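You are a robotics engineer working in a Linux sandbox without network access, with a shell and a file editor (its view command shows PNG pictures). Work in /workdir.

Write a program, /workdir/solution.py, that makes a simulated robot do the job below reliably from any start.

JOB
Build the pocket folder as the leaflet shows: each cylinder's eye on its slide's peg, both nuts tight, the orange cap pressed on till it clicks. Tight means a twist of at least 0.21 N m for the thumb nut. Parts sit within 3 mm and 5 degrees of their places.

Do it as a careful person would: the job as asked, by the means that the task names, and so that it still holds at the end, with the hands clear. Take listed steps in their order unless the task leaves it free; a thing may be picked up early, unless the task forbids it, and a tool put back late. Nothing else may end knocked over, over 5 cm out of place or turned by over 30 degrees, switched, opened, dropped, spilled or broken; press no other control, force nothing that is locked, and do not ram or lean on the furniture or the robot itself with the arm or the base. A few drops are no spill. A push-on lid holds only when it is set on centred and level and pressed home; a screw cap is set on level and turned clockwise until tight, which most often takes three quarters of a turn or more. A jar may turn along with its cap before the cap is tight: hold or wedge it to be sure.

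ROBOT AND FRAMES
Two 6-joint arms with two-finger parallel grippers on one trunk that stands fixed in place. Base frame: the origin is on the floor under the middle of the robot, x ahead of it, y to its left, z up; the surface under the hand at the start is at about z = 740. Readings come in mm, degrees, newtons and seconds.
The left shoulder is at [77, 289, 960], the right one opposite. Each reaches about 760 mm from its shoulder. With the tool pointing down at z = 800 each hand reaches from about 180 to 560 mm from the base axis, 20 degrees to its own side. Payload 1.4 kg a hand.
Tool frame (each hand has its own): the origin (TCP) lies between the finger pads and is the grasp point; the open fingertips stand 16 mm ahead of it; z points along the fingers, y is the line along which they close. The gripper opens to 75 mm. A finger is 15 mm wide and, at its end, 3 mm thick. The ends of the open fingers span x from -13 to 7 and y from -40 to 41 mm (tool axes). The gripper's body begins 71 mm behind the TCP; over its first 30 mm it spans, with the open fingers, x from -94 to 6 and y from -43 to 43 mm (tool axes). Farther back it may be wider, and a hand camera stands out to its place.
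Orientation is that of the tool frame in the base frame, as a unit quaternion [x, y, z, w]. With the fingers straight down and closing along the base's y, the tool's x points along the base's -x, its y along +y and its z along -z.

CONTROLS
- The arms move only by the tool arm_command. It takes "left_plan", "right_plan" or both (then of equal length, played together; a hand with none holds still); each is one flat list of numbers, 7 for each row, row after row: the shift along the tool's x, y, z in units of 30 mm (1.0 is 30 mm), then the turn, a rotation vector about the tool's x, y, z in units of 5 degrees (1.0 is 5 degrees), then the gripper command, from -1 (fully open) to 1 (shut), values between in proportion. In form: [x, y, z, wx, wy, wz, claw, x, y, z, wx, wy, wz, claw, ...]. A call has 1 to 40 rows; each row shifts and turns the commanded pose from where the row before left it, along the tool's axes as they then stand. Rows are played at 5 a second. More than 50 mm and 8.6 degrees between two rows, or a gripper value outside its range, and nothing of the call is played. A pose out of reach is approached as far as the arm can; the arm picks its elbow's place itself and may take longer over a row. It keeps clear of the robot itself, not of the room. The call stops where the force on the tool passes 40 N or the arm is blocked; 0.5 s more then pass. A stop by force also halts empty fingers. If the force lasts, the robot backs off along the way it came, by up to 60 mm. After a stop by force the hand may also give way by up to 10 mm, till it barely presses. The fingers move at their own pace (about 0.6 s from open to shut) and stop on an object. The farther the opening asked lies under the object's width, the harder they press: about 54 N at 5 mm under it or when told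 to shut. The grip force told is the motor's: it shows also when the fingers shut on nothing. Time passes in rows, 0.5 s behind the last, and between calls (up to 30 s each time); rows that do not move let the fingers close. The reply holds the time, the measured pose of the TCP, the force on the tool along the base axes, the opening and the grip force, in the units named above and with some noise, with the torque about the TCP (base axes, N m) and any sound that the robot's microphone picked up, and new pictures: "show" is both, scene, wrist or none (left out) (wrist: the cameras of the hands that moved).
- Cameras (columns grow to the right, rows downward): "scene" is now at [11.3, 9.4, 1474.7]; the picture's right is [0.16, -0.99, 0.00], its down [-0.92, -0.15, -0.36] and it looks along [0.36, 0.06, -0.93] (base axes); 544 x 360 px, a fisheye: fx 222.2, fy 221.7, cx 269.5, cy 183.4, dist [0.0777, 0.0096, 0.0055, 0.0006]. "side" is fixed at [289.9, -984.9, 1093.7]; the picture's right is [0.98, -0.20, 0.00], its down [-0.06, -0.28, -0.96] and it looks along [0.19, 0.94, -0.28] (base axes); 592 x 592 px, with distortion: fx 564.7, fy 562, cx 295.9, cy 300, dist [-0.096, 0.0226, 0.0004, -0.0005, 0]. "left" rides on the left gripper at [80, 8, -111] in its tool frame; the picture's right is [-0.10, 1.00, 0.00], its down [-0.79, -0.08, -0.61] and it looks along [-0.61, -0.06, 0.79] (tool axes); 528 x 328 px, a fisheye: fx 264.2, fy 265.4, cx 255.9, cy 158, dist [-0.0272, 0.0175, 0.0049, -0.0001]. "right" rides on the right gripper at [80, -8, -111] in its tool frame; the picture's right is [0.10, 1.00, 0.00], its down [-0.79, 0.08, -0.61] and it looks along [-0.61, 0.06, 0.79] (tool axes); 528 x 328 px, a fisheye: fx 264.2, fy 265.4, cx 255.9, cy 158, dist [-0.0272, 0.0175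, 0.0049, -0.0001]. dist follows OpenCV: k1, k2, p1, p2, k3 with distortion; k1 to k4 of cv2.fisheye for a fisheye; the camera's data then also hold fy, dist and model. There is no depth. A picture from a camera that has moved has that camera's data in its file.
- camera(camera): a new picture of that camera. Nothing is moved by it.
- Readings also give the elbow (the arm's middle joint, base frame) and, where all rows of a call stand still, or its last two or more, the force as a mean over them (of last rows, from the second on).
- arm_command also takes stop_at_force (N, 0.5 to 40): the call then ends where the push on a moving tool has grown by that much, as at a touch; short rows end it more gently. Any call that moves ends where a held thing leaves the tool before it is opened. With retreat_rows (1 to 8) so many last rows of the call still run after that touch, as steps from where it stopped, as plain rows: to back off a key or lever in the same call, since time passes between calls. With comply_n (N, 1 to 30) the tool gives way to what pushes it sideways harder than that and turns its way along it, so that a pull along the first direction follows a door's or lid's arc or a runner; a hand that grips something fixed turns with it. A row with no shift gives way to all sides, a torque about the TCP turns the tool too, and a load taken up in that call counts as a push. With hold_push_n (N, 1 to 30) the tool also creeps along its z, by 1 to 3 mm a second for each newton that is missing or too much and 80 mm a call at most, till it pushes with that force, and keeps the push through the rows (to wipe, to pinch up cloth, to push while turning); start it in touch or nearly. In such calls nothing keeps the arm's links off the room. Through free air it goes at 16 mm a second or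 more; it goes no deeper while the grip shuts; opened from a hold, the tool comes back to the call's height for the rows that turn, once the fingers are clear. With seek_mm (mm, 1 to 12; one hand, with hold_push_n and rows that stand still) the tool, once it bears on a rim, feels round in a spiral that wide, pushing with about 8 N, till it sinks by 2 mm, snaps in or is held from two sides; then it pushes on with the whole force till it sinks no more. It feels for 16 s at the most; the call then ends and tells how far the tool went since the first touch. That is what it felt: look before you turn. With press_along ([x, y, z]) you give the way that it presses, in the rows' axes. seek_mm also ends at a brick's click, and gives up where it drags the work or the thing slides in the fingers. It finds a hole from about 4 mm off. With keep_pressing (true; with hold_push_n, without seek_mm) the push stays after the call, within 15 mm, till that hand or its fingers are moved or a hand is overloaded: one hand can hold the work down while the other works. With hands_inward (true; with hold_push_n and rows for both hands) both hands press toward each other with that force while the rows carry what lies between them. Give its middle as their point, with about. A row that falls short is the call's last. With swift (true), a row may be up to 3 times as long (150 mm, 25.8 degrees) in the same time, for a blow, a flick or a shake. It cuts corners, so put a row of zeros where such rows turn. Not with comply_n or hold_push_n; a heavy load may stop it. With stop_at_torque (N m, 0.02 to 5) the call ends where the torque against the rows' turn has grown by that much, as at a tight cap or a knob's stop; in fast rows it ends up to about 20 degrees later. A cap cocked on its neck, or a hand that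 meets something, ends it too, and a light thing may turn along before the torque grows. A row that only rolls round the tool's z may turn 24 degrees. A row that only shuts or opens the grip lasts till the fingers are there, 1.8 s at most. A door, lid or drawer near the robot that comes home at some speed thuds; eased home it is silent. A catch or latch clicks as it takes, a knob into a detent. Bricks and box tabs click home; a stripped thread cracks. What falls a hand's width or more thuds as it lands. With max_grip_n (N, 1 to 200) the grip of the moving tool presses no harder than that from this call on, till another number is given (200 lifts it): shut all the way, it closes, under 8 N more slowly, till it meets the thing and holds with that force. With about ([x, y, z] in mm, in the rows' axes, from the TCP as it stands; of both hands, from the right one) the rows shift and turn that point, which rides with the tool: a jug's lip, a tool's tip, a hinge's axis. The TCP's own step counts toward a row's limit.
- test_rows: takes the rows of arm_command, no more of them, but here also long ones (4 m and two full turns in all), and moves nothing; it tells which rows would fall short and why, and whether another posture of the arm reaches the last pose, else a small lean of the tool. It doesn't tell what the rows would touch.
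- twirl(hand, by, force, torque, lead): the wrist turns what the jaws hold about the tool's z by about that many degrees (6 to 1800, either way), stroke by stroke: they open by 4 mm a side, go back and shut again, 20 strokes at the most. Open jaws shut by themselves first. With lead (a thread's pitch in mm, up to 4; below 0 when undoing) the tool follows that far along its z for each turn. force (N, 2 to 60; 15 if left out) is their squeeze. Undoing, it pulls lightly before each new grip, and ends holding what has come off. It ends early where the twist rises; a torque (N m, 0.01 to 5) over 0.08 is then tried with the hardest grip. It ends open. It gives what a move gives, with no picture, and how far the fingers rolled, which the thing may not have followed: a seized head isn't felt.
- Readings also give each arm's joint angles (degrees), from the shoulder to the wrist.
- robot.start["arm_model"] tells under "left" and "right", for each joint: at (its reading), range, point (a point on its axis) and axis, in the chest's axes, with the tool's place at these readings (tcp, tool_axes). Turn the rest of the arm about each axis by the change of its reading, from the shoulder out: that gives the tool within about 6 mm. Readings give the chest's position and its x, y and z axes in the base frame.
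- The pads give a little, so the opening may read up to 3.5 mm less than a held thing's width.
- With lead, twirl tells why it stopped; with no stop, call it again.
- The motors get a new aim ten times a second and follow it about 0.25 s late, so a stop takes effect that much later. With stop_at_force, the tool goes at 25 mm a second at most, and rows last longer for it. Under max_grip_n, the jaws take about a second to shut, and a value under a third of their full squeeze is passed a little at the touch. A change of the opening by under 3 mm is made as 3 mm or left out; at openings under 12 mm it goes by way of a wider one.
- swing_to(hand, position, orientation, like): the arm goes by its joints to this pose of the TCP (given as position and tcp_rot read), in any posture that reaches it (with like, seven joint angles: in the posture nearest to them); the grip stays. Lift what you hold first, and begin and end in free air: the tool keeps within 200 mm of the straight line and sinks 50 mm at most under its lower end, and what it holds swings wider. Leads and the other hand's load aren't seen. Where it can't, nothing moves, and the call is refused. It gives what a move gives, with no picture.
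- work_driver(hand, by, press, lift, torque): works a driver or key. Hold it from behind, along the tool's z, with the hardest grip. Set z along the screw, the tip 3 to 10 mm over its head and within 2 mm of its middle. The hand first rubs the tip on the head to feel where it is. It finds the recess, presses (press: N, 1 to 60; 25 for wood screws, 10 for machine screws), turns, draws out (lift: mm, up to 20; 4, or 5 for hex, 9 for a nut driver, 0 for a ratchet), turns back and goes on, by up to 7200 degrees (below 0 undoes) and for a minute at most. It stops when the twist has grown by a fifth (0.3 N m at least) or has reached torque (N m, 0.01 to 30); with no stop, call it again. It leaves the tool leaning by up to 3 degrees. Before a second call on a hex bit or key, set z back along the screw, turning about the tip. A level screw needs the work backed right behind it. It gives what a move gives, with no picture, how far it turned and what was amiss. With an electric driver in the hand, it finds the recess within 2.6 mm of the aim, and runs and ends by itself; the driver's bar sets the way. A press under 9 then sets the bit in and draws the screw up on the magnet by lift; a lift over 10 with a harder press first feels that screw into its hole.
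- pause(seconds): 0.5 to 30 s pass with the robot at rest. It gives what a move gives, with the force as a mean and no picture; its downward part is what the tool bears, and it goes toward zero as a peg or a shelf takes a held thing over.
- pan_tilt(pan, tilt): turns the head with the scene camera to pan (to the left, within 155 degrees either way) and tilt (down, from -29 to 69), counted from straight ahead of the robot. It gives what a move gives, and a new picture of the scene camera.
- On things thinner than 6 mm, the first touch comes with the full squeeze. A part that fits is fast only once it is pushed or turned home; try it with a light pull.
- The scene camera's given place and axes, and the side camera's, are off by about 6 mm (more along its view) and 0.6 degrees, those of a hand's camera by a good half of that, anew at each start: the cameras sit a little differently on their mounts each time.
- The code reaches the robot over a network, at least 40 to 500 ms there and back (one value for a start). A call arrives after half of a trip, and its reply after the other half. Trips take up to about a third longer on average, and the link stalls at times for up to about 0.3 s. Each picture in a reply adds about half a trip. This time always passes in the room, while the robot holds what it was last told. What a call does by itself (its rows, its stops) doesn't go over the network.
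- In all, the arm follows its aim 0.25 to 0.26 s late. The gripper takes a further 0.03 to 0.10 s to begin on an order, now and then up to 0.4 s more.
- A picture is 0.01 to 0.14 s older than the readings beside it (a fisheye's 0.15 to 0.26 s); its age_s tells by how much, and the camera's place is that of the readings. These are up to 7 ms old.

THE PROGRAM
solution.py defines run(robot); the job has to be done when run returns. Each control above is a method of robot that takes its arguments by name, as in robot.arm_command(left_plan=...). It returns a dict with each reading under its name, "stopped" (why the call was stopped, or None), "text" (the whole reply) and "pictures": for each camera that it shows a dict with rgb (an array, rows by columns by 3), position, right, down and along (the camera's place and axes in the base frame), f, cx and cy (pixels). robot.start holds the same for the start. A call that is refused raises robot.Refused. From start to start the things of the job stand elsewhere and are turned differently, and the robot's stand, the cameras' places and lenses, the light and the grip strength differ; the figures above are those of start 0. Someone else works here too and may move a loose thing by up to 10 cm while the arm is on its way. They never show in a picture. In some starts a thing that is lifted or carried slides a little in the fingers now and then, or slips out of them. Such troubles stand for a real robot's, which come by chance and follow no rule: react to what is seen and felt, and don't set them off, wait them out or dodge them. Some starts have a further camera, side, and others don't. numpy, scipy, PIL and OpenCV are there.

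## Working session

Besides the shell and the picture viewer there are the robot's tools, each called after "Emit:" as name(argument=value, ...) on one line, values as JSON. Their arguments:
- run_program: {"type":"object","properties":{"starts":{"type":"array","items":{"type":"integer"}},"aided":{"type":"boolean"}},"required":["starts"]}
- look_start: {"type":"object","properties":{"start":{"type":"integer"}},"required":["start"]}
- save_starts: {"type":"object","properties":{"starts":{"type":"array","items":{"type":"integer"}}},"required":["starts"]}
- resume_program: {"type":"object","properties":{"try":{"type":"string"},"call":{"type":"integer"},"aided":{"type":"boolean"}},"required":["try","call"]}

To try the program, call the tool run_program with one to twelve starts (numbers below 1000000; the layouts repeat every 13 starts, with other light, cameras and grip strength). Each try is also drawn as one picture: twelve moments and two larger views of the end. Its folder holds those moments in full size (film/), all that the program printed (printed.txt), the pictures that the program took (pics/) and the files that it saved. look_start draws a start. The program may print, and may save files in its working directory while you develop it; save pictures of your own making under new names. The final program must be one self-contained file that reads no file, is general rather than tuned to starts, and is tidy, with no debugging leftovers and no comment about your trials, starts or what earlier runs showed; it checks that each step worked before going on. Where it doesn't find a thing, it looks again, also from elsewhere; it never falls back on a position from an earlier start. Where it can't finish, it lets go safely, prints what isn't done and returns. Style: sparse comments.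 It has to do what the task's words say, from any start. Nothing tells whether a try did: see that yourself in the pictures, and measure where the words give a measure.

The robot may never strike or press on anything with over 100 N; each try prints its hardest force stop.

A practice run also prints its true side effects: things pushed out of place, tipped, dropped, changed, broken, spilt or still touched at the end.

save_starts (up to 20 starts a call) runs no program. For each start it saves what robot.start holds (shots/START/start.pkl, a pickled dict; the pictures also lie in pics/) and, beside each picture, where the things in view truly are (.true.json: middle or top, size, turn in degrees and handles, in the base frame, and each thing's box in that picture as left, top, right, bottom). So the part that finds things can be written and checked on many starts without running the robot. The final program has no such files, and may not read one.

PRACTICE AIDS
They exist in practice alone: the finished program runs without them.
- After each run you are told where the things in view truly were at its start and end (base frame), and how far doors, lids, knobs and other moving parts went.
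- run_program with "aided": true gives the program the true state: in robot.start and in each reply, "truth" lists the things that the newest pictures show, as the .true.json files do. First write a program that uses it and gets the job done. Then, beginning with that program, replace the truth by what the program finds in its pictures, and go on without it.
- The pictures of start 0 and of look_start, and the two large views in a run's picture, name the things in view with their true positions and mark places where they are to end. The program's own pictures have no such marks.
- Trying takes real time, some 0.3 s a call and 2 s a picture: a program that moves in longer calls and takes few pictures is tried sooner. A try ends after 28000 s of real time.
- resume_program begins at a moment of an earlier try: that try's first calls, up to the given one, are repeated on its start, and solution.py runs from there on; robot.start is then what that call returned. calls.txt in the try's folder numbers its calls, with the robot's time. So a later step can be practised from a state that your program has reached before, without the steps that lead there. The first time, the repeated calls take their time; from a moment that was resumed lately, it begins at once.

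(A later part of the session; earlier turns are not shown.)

View /workdir/v/a.png

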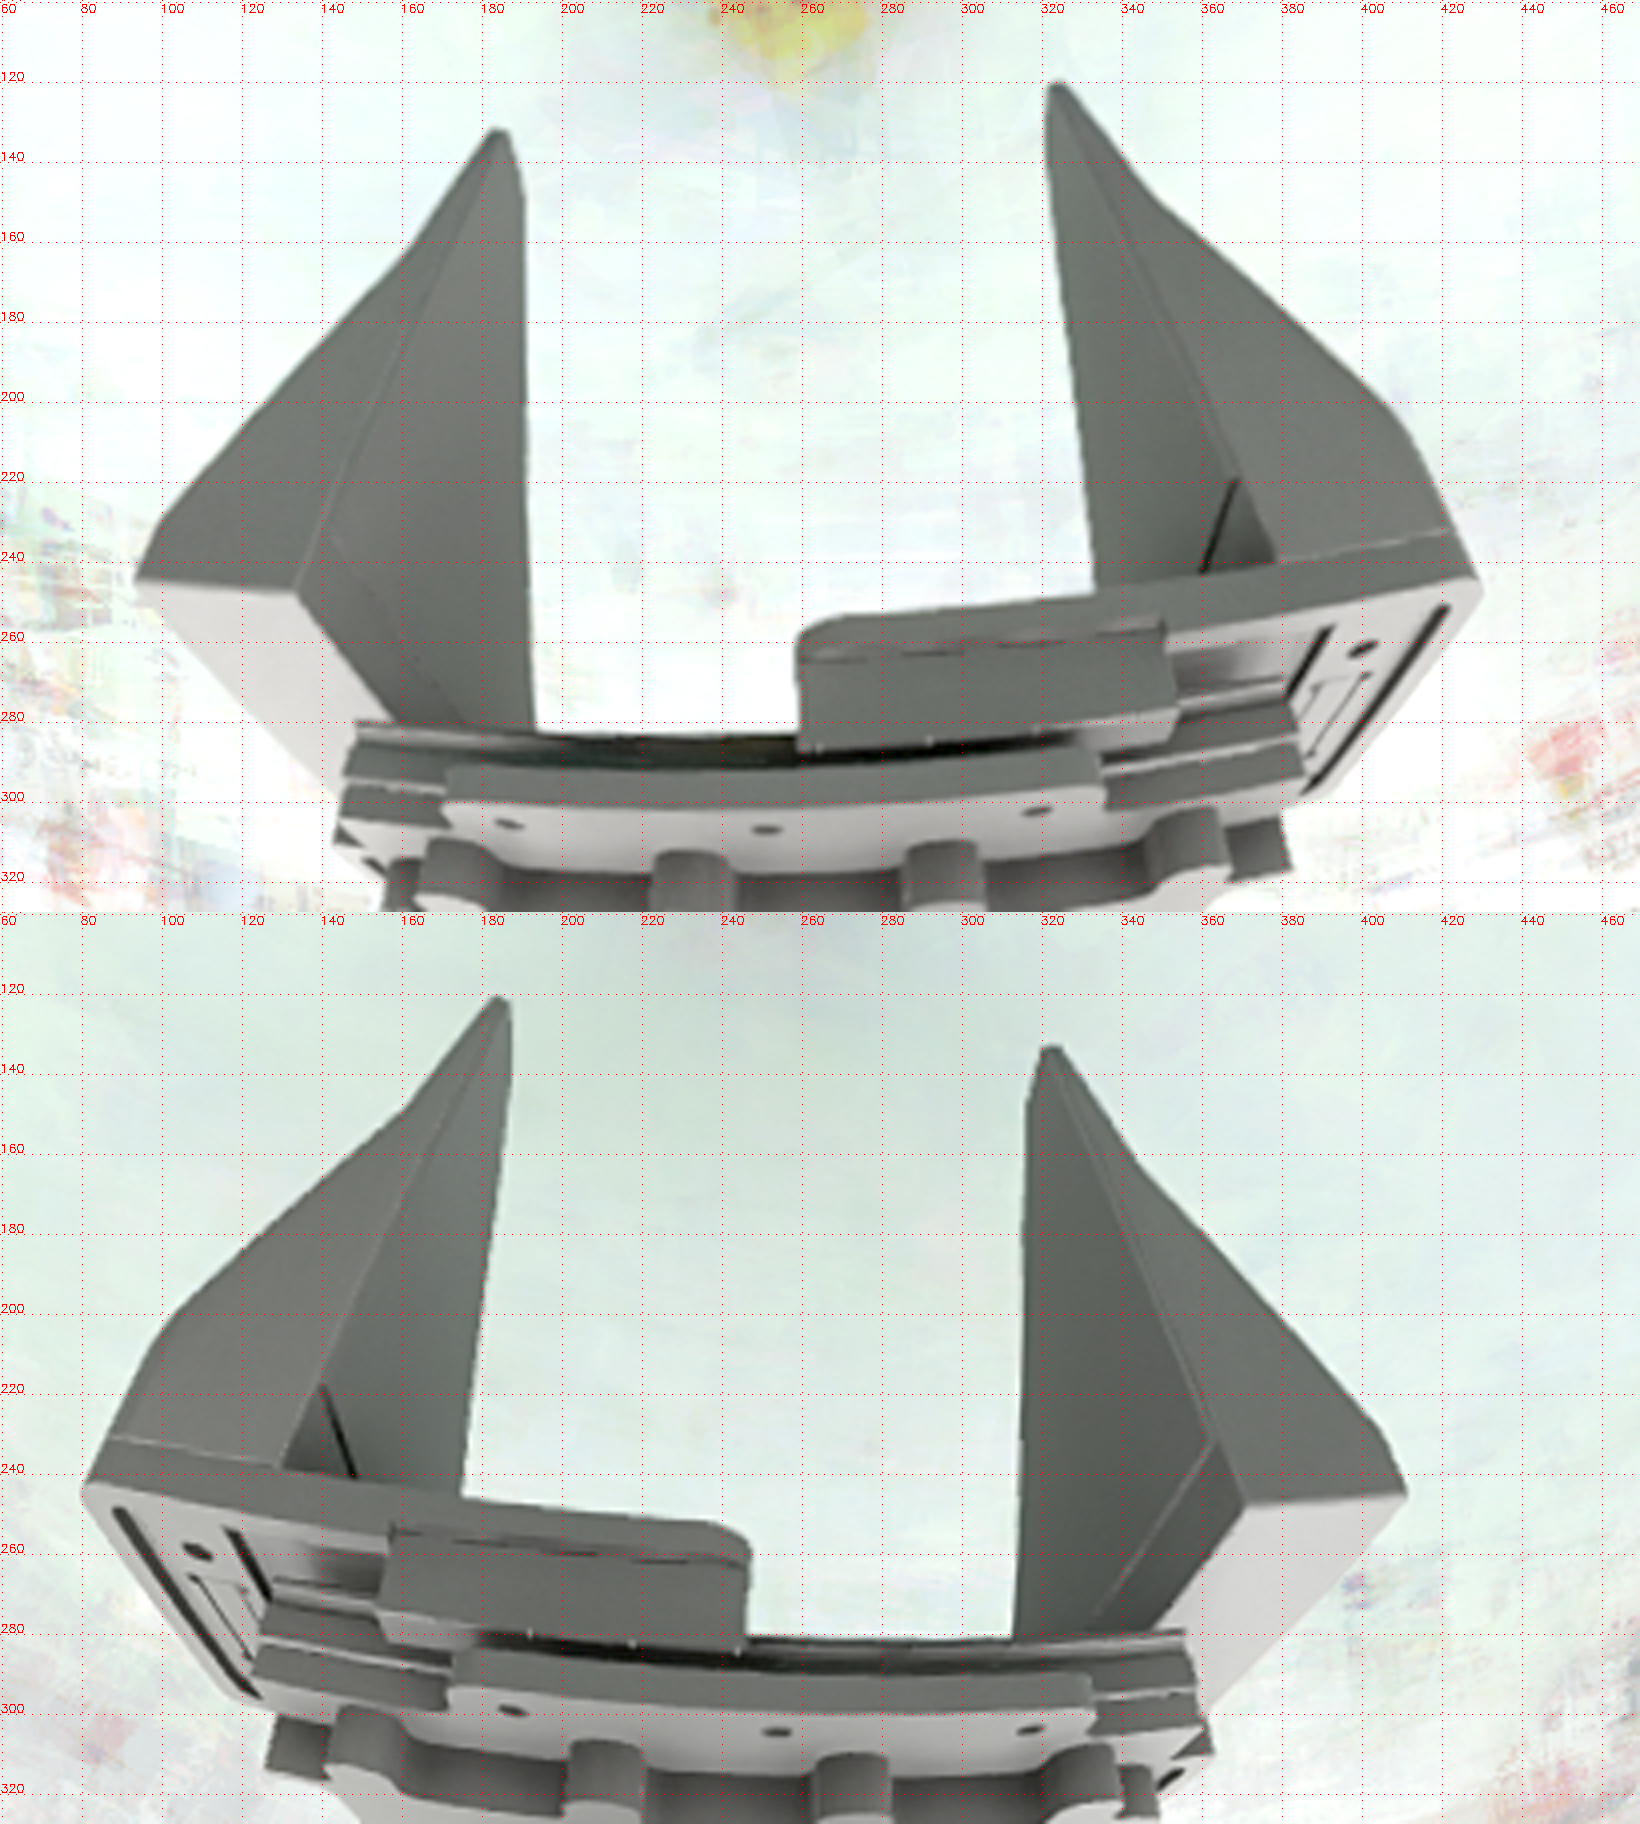

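View /workdir/v/b.png

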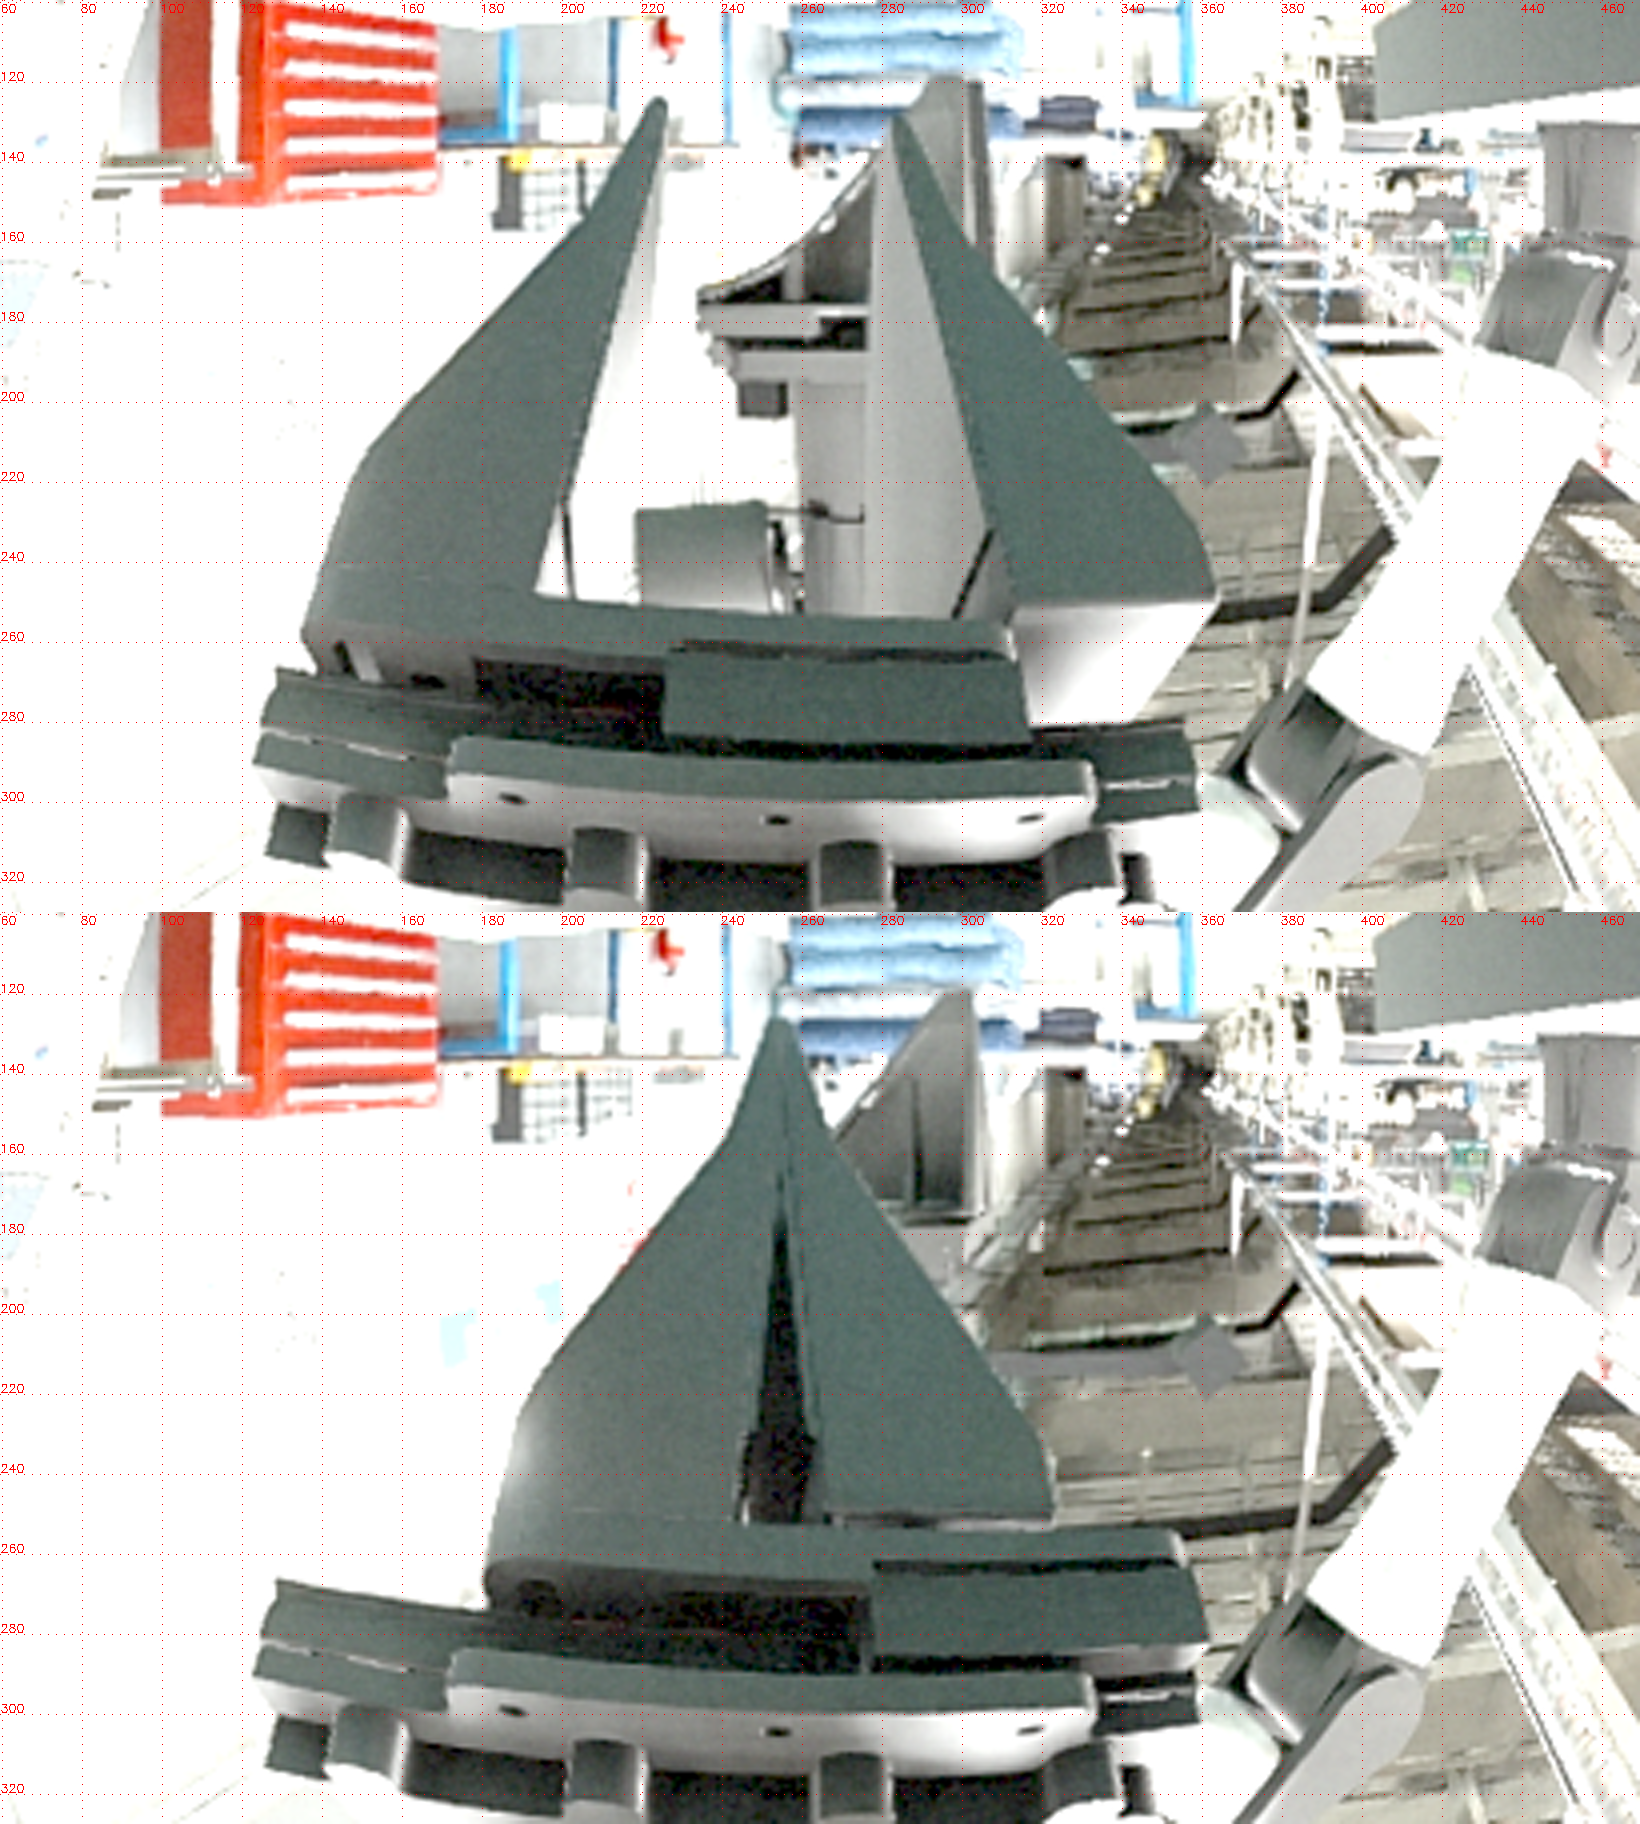

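```bash
cd /workdir; ls . dev runs; cat dev/kin_.py; cat dev/mov0.py; cat dev/cam0.py
```

```text
.:
dev
pics
runs
shots
solution.py
start0
v

dev:
ba.pkl
ba.py
cam0.py
crop.py
e1.py
k0.py
kin.py
kin_.py
masks.pkl
mont.py
mov0.py
shapes0.py
t1.py
t2.py
t3.py
t4.py
t5.py
t6.py
views.pkl
vis0.py

runs:
002_start1
003_start0
004_start0
005_start0
006_start0
import numpy as np
from scipy.spatial.transform import Rotation as Rot
D = np.degrees; RAD = np.radians
SIDE = {'left': 1., 'right': -1.}
LO = np.array([-148., -88, 2, -88, 2, -118]); HI = np.array([173., 118, 175, 88, 178, 118])
def rx(a): c, s = np.cos(RAD(a)), np.sin(RAD(a)); return np.array([[1,0,0],[0,c,-s],[0,s,c]])
def ry(a): c, s = np.cos(RAD(a)), np.sin(RAD(a)); return np.array([[c,0,s],[0,1,0],[-s,0,c]])
def rz(a): c, s = np.cos(RAD(a)), np.sin(RAD(a)); return np.array([[c,-s,0],[s,c,0],[0,0,1]])
FLIP = np.diag([-1., 1, -1])
def fk(h, q, links=False):
    s = SIDE[h]
    R = rz(-s*q[0]); sh = np.array([60, 300*s, 960.]) + R @ [20, 0, 0]
    R = R @ ry(q[1]); el = sh + R @ [0, 0, 264]
    R = R @ ry(q[2]-90); j4 = el + R @ [245, 0, 60]
    R = R @ ry(q[3]-90); w = j4 + R @ [0, 0, -74]
    R = R @ rx(s*(q[4]-90)) @ rz(s*q[5]) @ FLIP
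    p = w + R @ [44, 0, 166.3]
    return (p, R, np.array([sh, el, j4, w])) if links else (p, R)
def ik(h, p, R):
    s = SIDE[h]
    w = p - R @ [44, 0, 166.3] - [60, 300*s, 960]
    az = D(np.arctan2(w[1], w[0]))
    A = rz(-az) @ R @ FLIP
    beta = D(np.arctan2(A[0,2], A[2,2])); gam = -D(np.arcsin(np.clip(A[1,2],-1,1)))
    roll = D(np.arctan2(A[1,0], A[1,1]))
    r = np.hypot(w[0], w[1]) - 20 + 74*np.sin(RAD(beta)); z = w[2] + 74*np.cos(RAD(beta))
    d = np.hypot(r, z); a, b = 264., np.hypot(245, 60)
    bend = D(np.arccos(np.clip((d*d-a*a-b*b)/(2*a*b), -1, 1)))
    q2 = D(np.arctan2(r, z)) - D(np.arctan2(b*np.sin(RAD(bend)), a+b*np.cos(RAD(bend))))
    q3 = bend + D(np.arctan2(60, 245))
    return np.array([-s*az, q2, q3, beta+180-q2-q3, 90+s*gam, s*roll]), a+b-d
import pickle, os, time
def tool(h, p, lean=0., roll=0., yaw=None):
    if yaw is None:
        yaw = D(np.arctan2(p[1]-300*SIDE[h], p[0]-60))
    return rz(yaw) @ ry(-lean) @ rz(roll) @ FLIP
class Bot:
    def __init__(s, robot):
        s.robot = robot; s.r = robot.start; s.log = [s.r]; s.g = {'left': -1, 'right': -1}; s.cmd = {h: s.pose(h) for h in SIDE}
    def pose(s, h):
        return np.array(s.r[h+'_position']), Rot.from_quat(s.r[h+'_tcp_rot']).as_matrix()
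    def q(s, h): return np.delete(s.r[h+'_joint angles'], 2)
    def call(s, name, **k):
        s.r = getattr(s.robot, name)(**k); s.log.append(s.r); return s.r
    def rows(s, h, poses):
        out = []
        for (p0, R0), (p1, R1) in zip(poses, poses[1:]):
            out += list(R0.T @ (p1-p0)/30) + list(D(Rot.from_matrix(R0.T @ R1).as_rotvec())/5) + [s.g[h]]
        return out
    def path(s, h, p, R, joint=True, step=30, ang=6):
        p0, R0 = s.cmd[h]; p = np.array(p, float); s.cmd[h] = (p, R)
        rv = Rot.from_matrix(R0.T @ R).as_rotvec()
        n = max(1, int(np.ceil(max(np.linalg.norm(p-p0)/step, D(np.linalg.norm(rv))/ang))))
        if not joint:
            return [(p0+(p-p0)*t, R0 @ Rot.from_rotvec(rv*t).as_matrix()) for t in np.linspace(0,1,n+1)]
        q0 = ik(h, p0, R0)[0]; q1, m = ik(h, p, R)
        if m < 0 or (q1 < LO).any() or (q1 > HI).any(): print('UNREACH', p, q1.round(0), m)
        n = int(n*1.2)+1
        return [(p0,R0)]+[fk(h, q0+(q1-q0)*t) for t in np.linspace(0,1,n+1)[1:]]
    def go(s, h, p, R, show='none', joint=True, still=1, step=30, **k):
        rows = s.rows(h, s.path(h, p, R, joint, step)) + [0,0,0,0,0,0,s.g[h]]*still
        while len(rows) > 280:
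            s.call('arm_command', **{h+'_plan': rows[:280]}, **k); rows = rows[280:]
        if show != 'none': k['show'] = show
        s.call('arm_command', **{h+'_plan': rows}, **k)
        p1, R1 = s.pose(h)
        print(len(s.log)-1, h, np.round(p), (p1-p).round(1), D(Rot.from_matrix(R1 @ R.T).as_rotvec()).round(2), s.r['stopped'], s.r[h+'_contact_force'], s.q(h))
    def save(s): pickle.dump(s.log, open('log.pkl','wb'))
import numpy as np, cv2, pickle
from kin import *
np.set_printoptions(precision=2, suppress=True, linewidth=170)
def proj(pic, P):
    r = np.hypot(P[...,0], P[...,1]) + 1e-9
    t = np.arctan2(r, P[...,2]); k = pic['dist']; t2 = t*t
    s = t*(1+t2*(k[0]+t2*(k[1]+t2*(k[2]+t2*k[3]))))/r
    return np.stack([pic['f']*s*P[...,0]+pic['cx'], pic['fy']*s*P[...,1]+pic['cy']], -1)
def camT(pic):
    T = np.eye(4); M = np.array([pic['right'], pic['down'], pic['along']]).T
    u,_,v = np.linalg.svd(M); T[:3,:3] = u@v; T[:3,3] = pic['position']; return T
def top(pic, T, x0,x1,y0,y1,z,s):
    X,Y = np.meshgrid(np.arange(x1,x0,-1/s), np.arange(y1,y0,-1/s), indexing='ij')
    P = (np.stack([X,Y,X*0+z],-1)-T[:3,3]) @ T[:3,:3]
    uv = proj(pic,P).astype(np.float32)
    im = cv2.remap(pic['rgb'], uv[...,0], uv[...,1], cv2.INTER_CUBIC)[...,::-1].copy()
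    for x in range(int(np.ceil(x0/50))*50, x1, 50):
        cv2.putText(im,str(x),(0,int((x1-x)*s)),0,.4,(0,255,255)); im[int((x1-x)*s)-1,::6]=(0,255,255)
    for y in range(int(np.ceil(y0/50))*50, y1, 50):
        cv2.putText(im,str(y),(int((y1-y)*s),10),0,.4,(0,255,255)); im[::6,int((y1-y)*s)-1]=(0,255,255)
    return im
```

```bash
cd /workdir; cat dev/vis0.py; cat dev/shapes0.py; cat dev/t3.py
```

```text
import numpy as np, cv2, pickle
from kin import *
from cam0 import proj, camT, top
from scipy.ndimage import map_coordinates
UP = np.array([0., 0, 1])
def rigid(R=np.eye(3), p=(0,0,0)):
    T = np.eye(4); T[:3,:3] = R; T[:3,3] = p; return T
def planar(x, y, z, yaw): return rigid(rz(yaw), (x, y, z))
def inv(T): return rigid(T[:3,:3].T, -T[:3,:3].T @ T[:3,3])
def app(T, P): return P @ T[:3,:3].T + T[:3,3]
def twist(v): return rigid(cv2.Rodrigues(RAD(np.asarray(v[3:6], float)))[0], v[:3])

class Shape:
    def __init__(s, step=3., counts=None):
        s.step = step; s.edges = []; s.rounds = []; s.solids = []; s.counts = counts; s.used = []; s.tags = []
    def n(s, length, least=2):
        k = s.counts[len(s.used)] if s.counts else max(least, int(length/s.step)); s.used.append(k); return k
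    def edge(s, P, t, n1, n2, tag):
        s.edges.append(np.hstack(np.broadcast_arrays(P, t, n1, n2))); s.tags += [tag]*len(P)
    def line(s, a, b, n1, n2, tag):
        L = np.linalg.norm(b-a); k = s.n(min(L, 40+L/3), 1)
        u = (np.arange(k)+.5)/k; m = min(.8/L, .3); u = m+u*(1-2*m)
        s.edge(a+u[:,None]*(b-a), (b-a)/L, n1, n2, tag)
    def prism(s, poly, z0, z1, tag, solid=True):
        V = np.c_[np.array(poly, float), np.zeros(len(poly))]; E = np.roll(V,-1,0)-V
        N = np.cross(E, UP); N /= np.linalg.norm(N, axis=1)[:,None]
        for i in range(len(V)):
            a, b = V[i], V[i]+E[i]
            s.line(a+UP*z1, b+UP*z1, UP, N[i] if z1 > z0 else UP, tag)
            if z1 > z0: s.line(a+UP*z0, b+UP*z0, -UP, N[i], tag)
            if z1-z0 > 4: s.line(a+UP*z0, a+UP*z1, N[i-1], N[i], tag)
        if z1 > z0: s.solids.append(np.vstack([np.c_[N, (N*V).sum(1)], [0,0,1,z1], [0,0,-1,-z0]]))
    def box(s, x0, x1, y0, y1, z0, z1, tag, T=np.eye(4)):
        s.prism(app(T, np.array([[x0,y0,0],[x1,y0,0],[x1,y1,0],[x0,y1,0]]))[:,:2], z0, z1, tag)
    def ring(s, x, y, r, z, up, out, tag):
        k = s.n(2*np.pi*r*1.3, 10); a = np.arange(k)*2*np.pi/k
        N = np.c_[np.cos(a), np.sin(a), 0*a]
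        s.edge(N*r+[x,y,z], np.cross(UP, N), UP*up, N if out else UP*up, tag)
    def tube(s, a, b, r, tag):
        a = np.array(a, float); b = np.array(b, float); L = np.linalg.norm(b-a); d = (b-a)/L
        k = s.n(L*1.3); u = (np.arange(k)+1)/(k+1)
        s.rounds.append((np.hstack(np.broadcast_arrays(a+u[:,None]*(b-a), d, np.full(3, float(r)))), [tag]*k))
        e = np.cross(d, [0,1,0]); w = np.arange(12)*np.pi/6
        N = np.outer(np.cos(w), e)+np.outer(np.sin(w), np.cross(d, e))
        s.solids.append(np.vstack([np.c_[N, N@a+r*.96], np.r_[d, d@b], np.r_[-d, -d@a]]))
    def pillar(s, x, y, r, z0, z1, tag, rtop=None):
        s.tube((x,y,z0), (x,y,z1), r, tag); s.ring(x,y,rtop or r,z1,1,1,tag); s.ring(x,y,r,z0,-1,1,tag)
    def done(s):
        s.E = np.vstack(s.edges)
        s.Rr = np.vstack([r for r,_ in s.rounds]) if s.rounds else np.zeros((0,9))
        rt = sum([t for _,t in s.rounds], []); s.tags = np.array(s.tags+rt+rt)
        s.S = np.array([np.vstack([S]+[S[:1]]*(14-len(S))) for S in s.solids])
        return s
    def points(s, c):
        C, d, r = s.Rr[:,:3], s.Rr[:,3:6], s.Rr[:,6:7]
        v = c-C; v -= d*(v*d).sum(1)[:,None]; L = np.linalg.norm(v, axis=1)[:,None]; v /= L
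        k = np.minimum(r/L, 1); w = np.cross(d, v)*np.sqrt(1-k*k)
        return np.vstack([s.E[:,:3], C+r*(k*v+w), C+r*(k*v-w)]), np.vstack([s.E[:,3:6], d, d])
    def facing(s, c):
        v = c-s.E[:,:3]; v /= np.linalg.norm(v, axis=1)[:,None]
        a, b = (v*s.E[:,6:9]).sum(1), (v*s.E[:,9:12]).sum(1)
        n = 2*len(s.Rr)
        return np.r_[np.maximum(a, b) > 0, np.ones(n, bool)], np.r_[np.minimum(a, b) < 0, np.ones(n, bool)]
    def hides(s, c, P, grow=-.15):
        N = s.S[...,:3]; num = (s.S[...,3]+grow-N@c)[None]; den = np.einsum('pk,sfk->psf', P-c, N)
        t = num/np.where(np.abs(den) < 1e-9, 1e-9, den)
        t0 = np.where(den < 0, t, -1e9).max(2); t1 = np.where(den >= 0, t, 1e9).min(2)
        return ((t0 < t1) & (t0 < 1) & (t1 > 0)).any(1)

class Pic:
    def __init__(s, d):
        s.d = d; s.rgb = d['rgb']; s.T = camT(d)
        f = cv2.GaussianBlur(s.rgb.astype(np.float32), (0,0), .6)
        s.f = f @ np.array([[.3,.59,.11],[.6,-.6,0],[-.2,-.3,.5]], np.float32).T
        s.mask = np.ones(s.rgb.shape[:2], bool)
    def uv(s, P): return proj(s.d, P)
    def free(s, uv):
        H, W = s.mask.shape; u, v = np.round(uv).astype(int).T
        ok = (u > 2) & (u < W-3) & (v > 2) & (v < H-3)
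        return ok & s.mask[np.clip(v,0,H-1), np.clip(u,0,W-1)]
    def search(s, uv, n, reach):
        a = np.arange(-reach-1, reach+1.01, .5); t = n[:,::-1]*[1,-1]; prof = 0
        for o in (-.8, 0, .8):
            Q = (uv[:,None]+n[:,None]*a[:,None]+o*t[:,None]).astype(np.float32)
            prof = prof+cv2.remap(s.f, Q[...,0], Q[...,1], cv2.INTER_CUBIC, borderMode=cv2.BORDER_REPLICATE)/3
        g = np.linalg.norm(prof[:,2:]-prof[:,:-2], axis=2)
        m, l, r = g[:,1:-1], g[:,:-2], g[:,2:]
        peak = (m >= l) & (m > r)
        pos = a[2:-2]+.25*(l-r)/np.minimum(l-2*m+r, -1e-6)
        return np.where(peak, pos, 0), np.where(peak, m, 0)

def visible(pic, Tc, scene, k):
    sh, To = scene[k]; M = inv(Tc)@To; c = inv(M)[:3,3]
    P, t = sh.points(c); ok, sil = sh.facing(c)
    uv = pic.uv(app(M, P)); ok &= pic.free(uv)
    i = np.flatnonzero(ok)
    for j, (s2, T2) in enumerate(scene):
        if len(i):
            A = inv(T2)@To; i = i[~s2.hides(app(A, c), app(A, P[i]), -.15 if j == k else 1.)]
    d = pic.uv(app(M, P[i]+t[i]*.1))-uv[i]; L = np.linalg.norm(d, axis=1)
    n = d[:,::-1]*[1,-1]/L[:,None]
    return i, P[i], uv[i], n, sil[i], L*10

def pick(pos, g, sigma):
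    sc = np.minimum(g, 25)*np.exp(-.5*(pos/sigma)**2)*(g > 3); j = sc.argmax(1); r = np.arange(len(j))
    return pos[r,j], np.minimum(g[r,j], 15)/15*(sc[r,j] > 0)

def draw(pic, Tc, scene, sc=3, ks=None):
    im = cv2.resize(pic.rgb[...,::-1], None, fx=sc, fy=sc, interpolation=cv2.INTER_CUBIC)
    for k in (ks or range(len(scene))):
        i, P, uv, n, sil, L = visible(pic, Tc, scene, k)
        for (u, v), s_ in zip(uv, sil):
            cv2.circle(im, (int(((u+.5)*sc-.5)*16), int(((v+.5)*sc-.5)*16)), 14, (0,0,255) if s_ else (255,0,255), -1, cv2.LINE_AA, 4)
    return im[::-1,::-1].copy()

def chamfer(pic):
    if not hasattr(pic, 'dt'):
        gx = cv2.Sobel(pic.f, cv2.CV_32F, 1, 0)/8; gy = cv2.Sobel(pic.f, cv2.CV_32F, 0, 1)/8
        a, b, c = (gx*gx).sum(2), (gx*gy).sum(2), (gy*gy).sum(2)
        ang = .5*np.arctan2(2*b, a-c); m = np.sqrt(a+c)
        e = cv2.Canny((m*np.cos(ang)*10).astype(np.int16), (m*np.sin(ang)*10).astype(np.int16), 30, 50, L2gradient=True) > 0
        pic.dt = np.array([cv2.distanceTransform((~(e & (np.abs(np.sin(ang-k*np.pi/8)) < .36))).astype(np.uint8), cv2.DIST_L2, 3) for k in range(8)])
        pic.dt[:, ~pic.mask] = -1
    return pic.dt

def jac(f, n, h=.02):
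    f0 = f(np.zeros(n)); return f0, np.stack([(f(np.eye(n)[i]*h)-f0)/h for i in range(n)], -1)

def anneal(pic, uv, J, n, w, sig, rng, N=600, rounds=9):
    dt = chamfer(pic); H, W = dt.shape[1:]
    k = np.round(np.arctan2(n[:,1], n[:,0])/np.pi*8).astype(int) % 8
    X = rng.normal(size=(N*3, len(sig)))*sig
    for r in range(rounds):
        Q = uv+np.einsum('pij,nj->npi', J, X); u = np.clip(Q[...,0]+.5, 0, W-1).astype(int); v = np.clip(Q[...,1]+.5, 0, H-1).astype(int)
        d = dt[k, v, u]; cap = max(10*.75**r, 2.5)
        d = np.where((d < 0) | (u == 0) | (v == 0) | (u == W-1) | (v == H-1), .6, np.minimum(d/cap, 1))
        c = d@w/w.sum()+.004*((X/sig)**2).sum(1)
        o = np.argsort(c)[:N//20]; B = X[o]; best = c[o[0]]
        C = np.cov(B.T)*.3+np.diag((sig*.25*.7**r)**2)
        X = np.vstack([B, B[rng.integers(0, len(B), N)]+rng.multivariate_normal(np.zeros(len(sig)), C, N)])
    return B[0], best
from vis0 import *
G = dict(px=130, py=183, pt=12, bx=118, by=171, br=5.5, bh=4, lx0=-122, lx1=-102, ly0=80, ly1=158,
  tx=-90, ty=38, tr=3.5, th=8, sx=-57, r0=83, r1=114, rin=11.5, rout=15.5, rh=5, post=163, pr=3, ph=20,
  ux=-4, uy=100, ur=3, uh=46, uz=32, ur2=3.3, fx=103, fy=74, fa=24, cx=-107, cy=-135, cr=6, ch=12,
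  T_x=62, T_y0=-69, T_y1=42, T_y2=69, T_t=1.5, T_hx=38, T_hy=-47, T_hr=4.5, T_w=7, T_a=-40, T_b=48, T_h=21,
  S_x0=-27, S_x1=27, S_b=-11, S_c=-19, S_w=11, S_h=14, S_t=3, S_l=48, S_s=27, S_px=19, S_pr=2.5, S_ph=25,
  C_x0=-3.5, C_x1=36.5, C_w=15, C_h=26, C_hx=24, C_hr=3.5, C_fx=6, C_fr=4.3, C_fh=34, C_ex=-29.5, C_er=7, C_ei=3.2, C_e0=16, C_e1=24, C_rr=2.5, C_rz=20,
  B_x=112, B_y=12, B_h=10, B_hx=100, B_hr=4, V_r=9, V_h=21.5, V_i=3.5, N_r=14, N_h=15, N_i=3.3, K_r=10, K_h=24, K_t=9)
def build(name, G=G, counts=None):
    g = type('g', (), G); s = Shape(3., counts)
    if name == 'plate':
        s.box(-g.px, g.px, -g.py, g.py, -g.pt, 0, 'plate')
        s.box(g.lx0, g.lx1, g.ly0, g.ly1, 0, 0, 'label')
        for k in (1, -1):
            for m in (1, -1): s.pillar(g.bx*m, g.by*k, g.br, 0, g.bh, 'bolt')
            s.pillar(g.tx, g.ty*k, g.tr, 0, g.th, 'pin')
            s.pillar(g.ux, g.uy*k, g.ur, 0, g.uz, 'stud'); s.pillar(g.ux, g.uy*k, g.ur2, g.uz, g.uh, 'thread')
            for T in (planar(g.sx, g.post*k, 0, 90*k), planar(g.fx, g.fy*k, 0, g.fa*k)):
                s.pillar(T[0,3], T[1,3], g.pr, 0, g.ph, 'post')
                s.box(g.r0-g.post, g.r1-g.post, g.rin, g.rout, 0, g.rh, 'rail', T)
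                s.box(g.r0-g.post, g.r1-g.post, -g.rout, -g.rin, 0, g.rh, 'rail', T)
        s.pillar(g.cx, g.cy, g.cr, 0, g.ch, 'knob')
    if name == 'pocket template':
        s.prism([(-g.T_x,g.T_y0),(g.T_x,g.T_y0),(g.T_x,g.T_y1),(0,g.T_y2),(-g.T_x,g.T_y1)], 0, g.T_t, 'sheet')
        s.box(-g.T_w, g.T_w, g.T_a, g.T_b, g.T_t, g.T_h, 'handle')
        for k in (1,-1): s.ring(g.T_hx*k, g.T_hy, g.T_hr, g.T_t, 1, 0, 'hole')
    if 'slide' in name:
        l = g.S_l if 'long' in name else g.S_s
        s.box(g.S_x0, g.S_b, -l, l, 0, g.S_t, 'blade'); s.box(g.S_c, g.S_x1, -g.S_w, g.S_w, 0, g.S_h, 'body')
        s.pillar(g.S_px, 0, g.S_pr, g.S_h, g.S_ph, 'peg')
    if name == 'air cylinder':
        s.box(g.C_x0, g.C_x1, -g.C_w, g.C_w, 0, g.C_h, 'body'); s.ring(g.C_hx, 0, g.C_hr, g.C_h, 1, 0, 'hole')
        s.pillar(g.C_fx, 0, g.C_fr, g.C_h, g.C_fh, 'fit'); s.pillar(g.C_ex, 0, g.C_er, g.C_e0, g.C_e1, 'eye')
        s.ring(g.C_ex, 0, g.C_ei, g.C_e1, 1, 0, 'hole'); s.tube((g.C_ex+g.C_er,0,g.C_rz), (g.C_x0,0,g.C_rz), g.C_rr, 'rod')
    if name == 'bridge bar':
        s.box(-g.B_x, g.B_x, -g.B_y, g.B_y, 0, g.B_h, 'body')
        for k in (1,-1): s.ring(g.B_hx*k, 0, g.B_hr, g.B_h, 1, 0, 'hole')
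    if name == 'spacer sleeve': s.pillar(0,0,g.V_r,0,g.V_h,'body'); s.ring(0,0,g.V_i,g.V_h,1,0,'hole')
    if name == 'thumb nut': s.pillar(0,0,g.N_r,0,g.N_h,'body'); s.ring(0,0,g.N_i,g.N_h,1,0,'hole')
    if name == 'size coding cap': s.pillar(0,0,g.K_r,0,g.K_h,'body',g.K_t)
    return s.done()
NAMES = ['plate','pocket template','long folding slide','short folding slide','air cylinder','bridge bar','spacer sleeve','thumb nut','size coding cap']
from shapes0 import *
import time
L = pickle.load(open('../runs/005_start0/log.pkl','rb'))
masks=pickle.load(open('masks.pkl','rb'))
SH = {n: build(n) for n in NAMES}
things = {}
for i,r in enumerate(L):
    for t in r.get('truth',[]):
        things.setdefault((t['name'],tuple(t['centre']),t['yaw']),[]).append(i)
OBJ=[('plate',[551,-17.5,752,0],0,99)]+[(k[0],[k[1][0],k[1][1],740,k[2]],0 if v[0]<16 else 16,15 if v[-1]==15 else 99) for k,v in things.items() if k[0] in SH]
rng=np.random.default_rng(0)
def fitcam(p,Tc,scene,coarse=True):
    piv=rigid(p=(0,0,0))
    for rep in range(2 if coarse else 0):
        S=[visible(p,Tc,scene,k) for k in range(len(scene))]
        P=np.vstack([app(scene[k][1],s[1]) for k,s in enumerate(S)]); n=np.vstack([s[3] for s in S]); w=np.concatenate([np.minimum(s[5],2) for s in S])
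        sel=rng.permutation(len(P))[:400]
        uv,J=jac(lambda x:p.uv(app(inv(Tc@twist(x)),P[sel])),6)
        x,c=anneal(p,uv,J,n[sel],w[sel],np.array([7,7,7,3,3,3.])*(1 if rep==0 else .4),rng); Tc=Tc@twist(x)
    for reach in (4,3,2,2):
        S=[visible(p,Tc,scene,k) for k in range(len(scene))]
        P=np.vstack([app(scene[k][1],s[1]) for k,s in enumerate(S)]); n=np.vstack([s[3] for s in S]); w0=np.concatenate([np.minimum(s[5],2) for s in S])
        uv,J=jac(lambda x:p.uv(app(inv(Tc@twist(x)),P)),6); A=np.einsum('pi,pij->pj',n,J)
        d,w=pick(*p.search(uv,n,reach),reach/1.5); x=np.zeros(6)
        for it in range(5):
            W=w*w0/(1+((d-A@x)/(reach/3))**2); x=np.linalg.solve(A.T@(A*W[:,None])+np.eye(6)*.01,A.T@(W*d))
        Tc=Tc@twist(x)
    return Tc,((np.abs(d-A@x)<1)*(w>0)*w0).sum()/w0.sum()
if __name__=='__main__':
    V=[];ims=[]
    for i,r in enumerate(L):
      for h in SIDE:
        if i>1 and h in r.get('pictures',{}):
            p=Pic(r['pictures'][h]); p.mask=masks[h]
            scene=[(SH[n],planar(*q)) for n,q,a,b in OBJ if a<=i<=b]
            Tc,c=max((fitcam(p,p.T,scene) for _ in range(2)),key=lambda a:a[1])
            E=inv(p.T)@Tc; print(i,h,round(c,2),E[:3,3],D(cv2.Rodrigues(E[:3,:3])[0].ravel()),flush=True)
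            V.append((i,h,Tc,c))
            if i in (10,17,47,54): ims.append(draw(p,Tc,scene,1.8))
    pickle.dump(V,open('views.pkl','wb'))
    cv2.imwrite('../v/a.png',np.vstack([np.hstack(ims[:2]),np.hstack(ims[2:])]))
```

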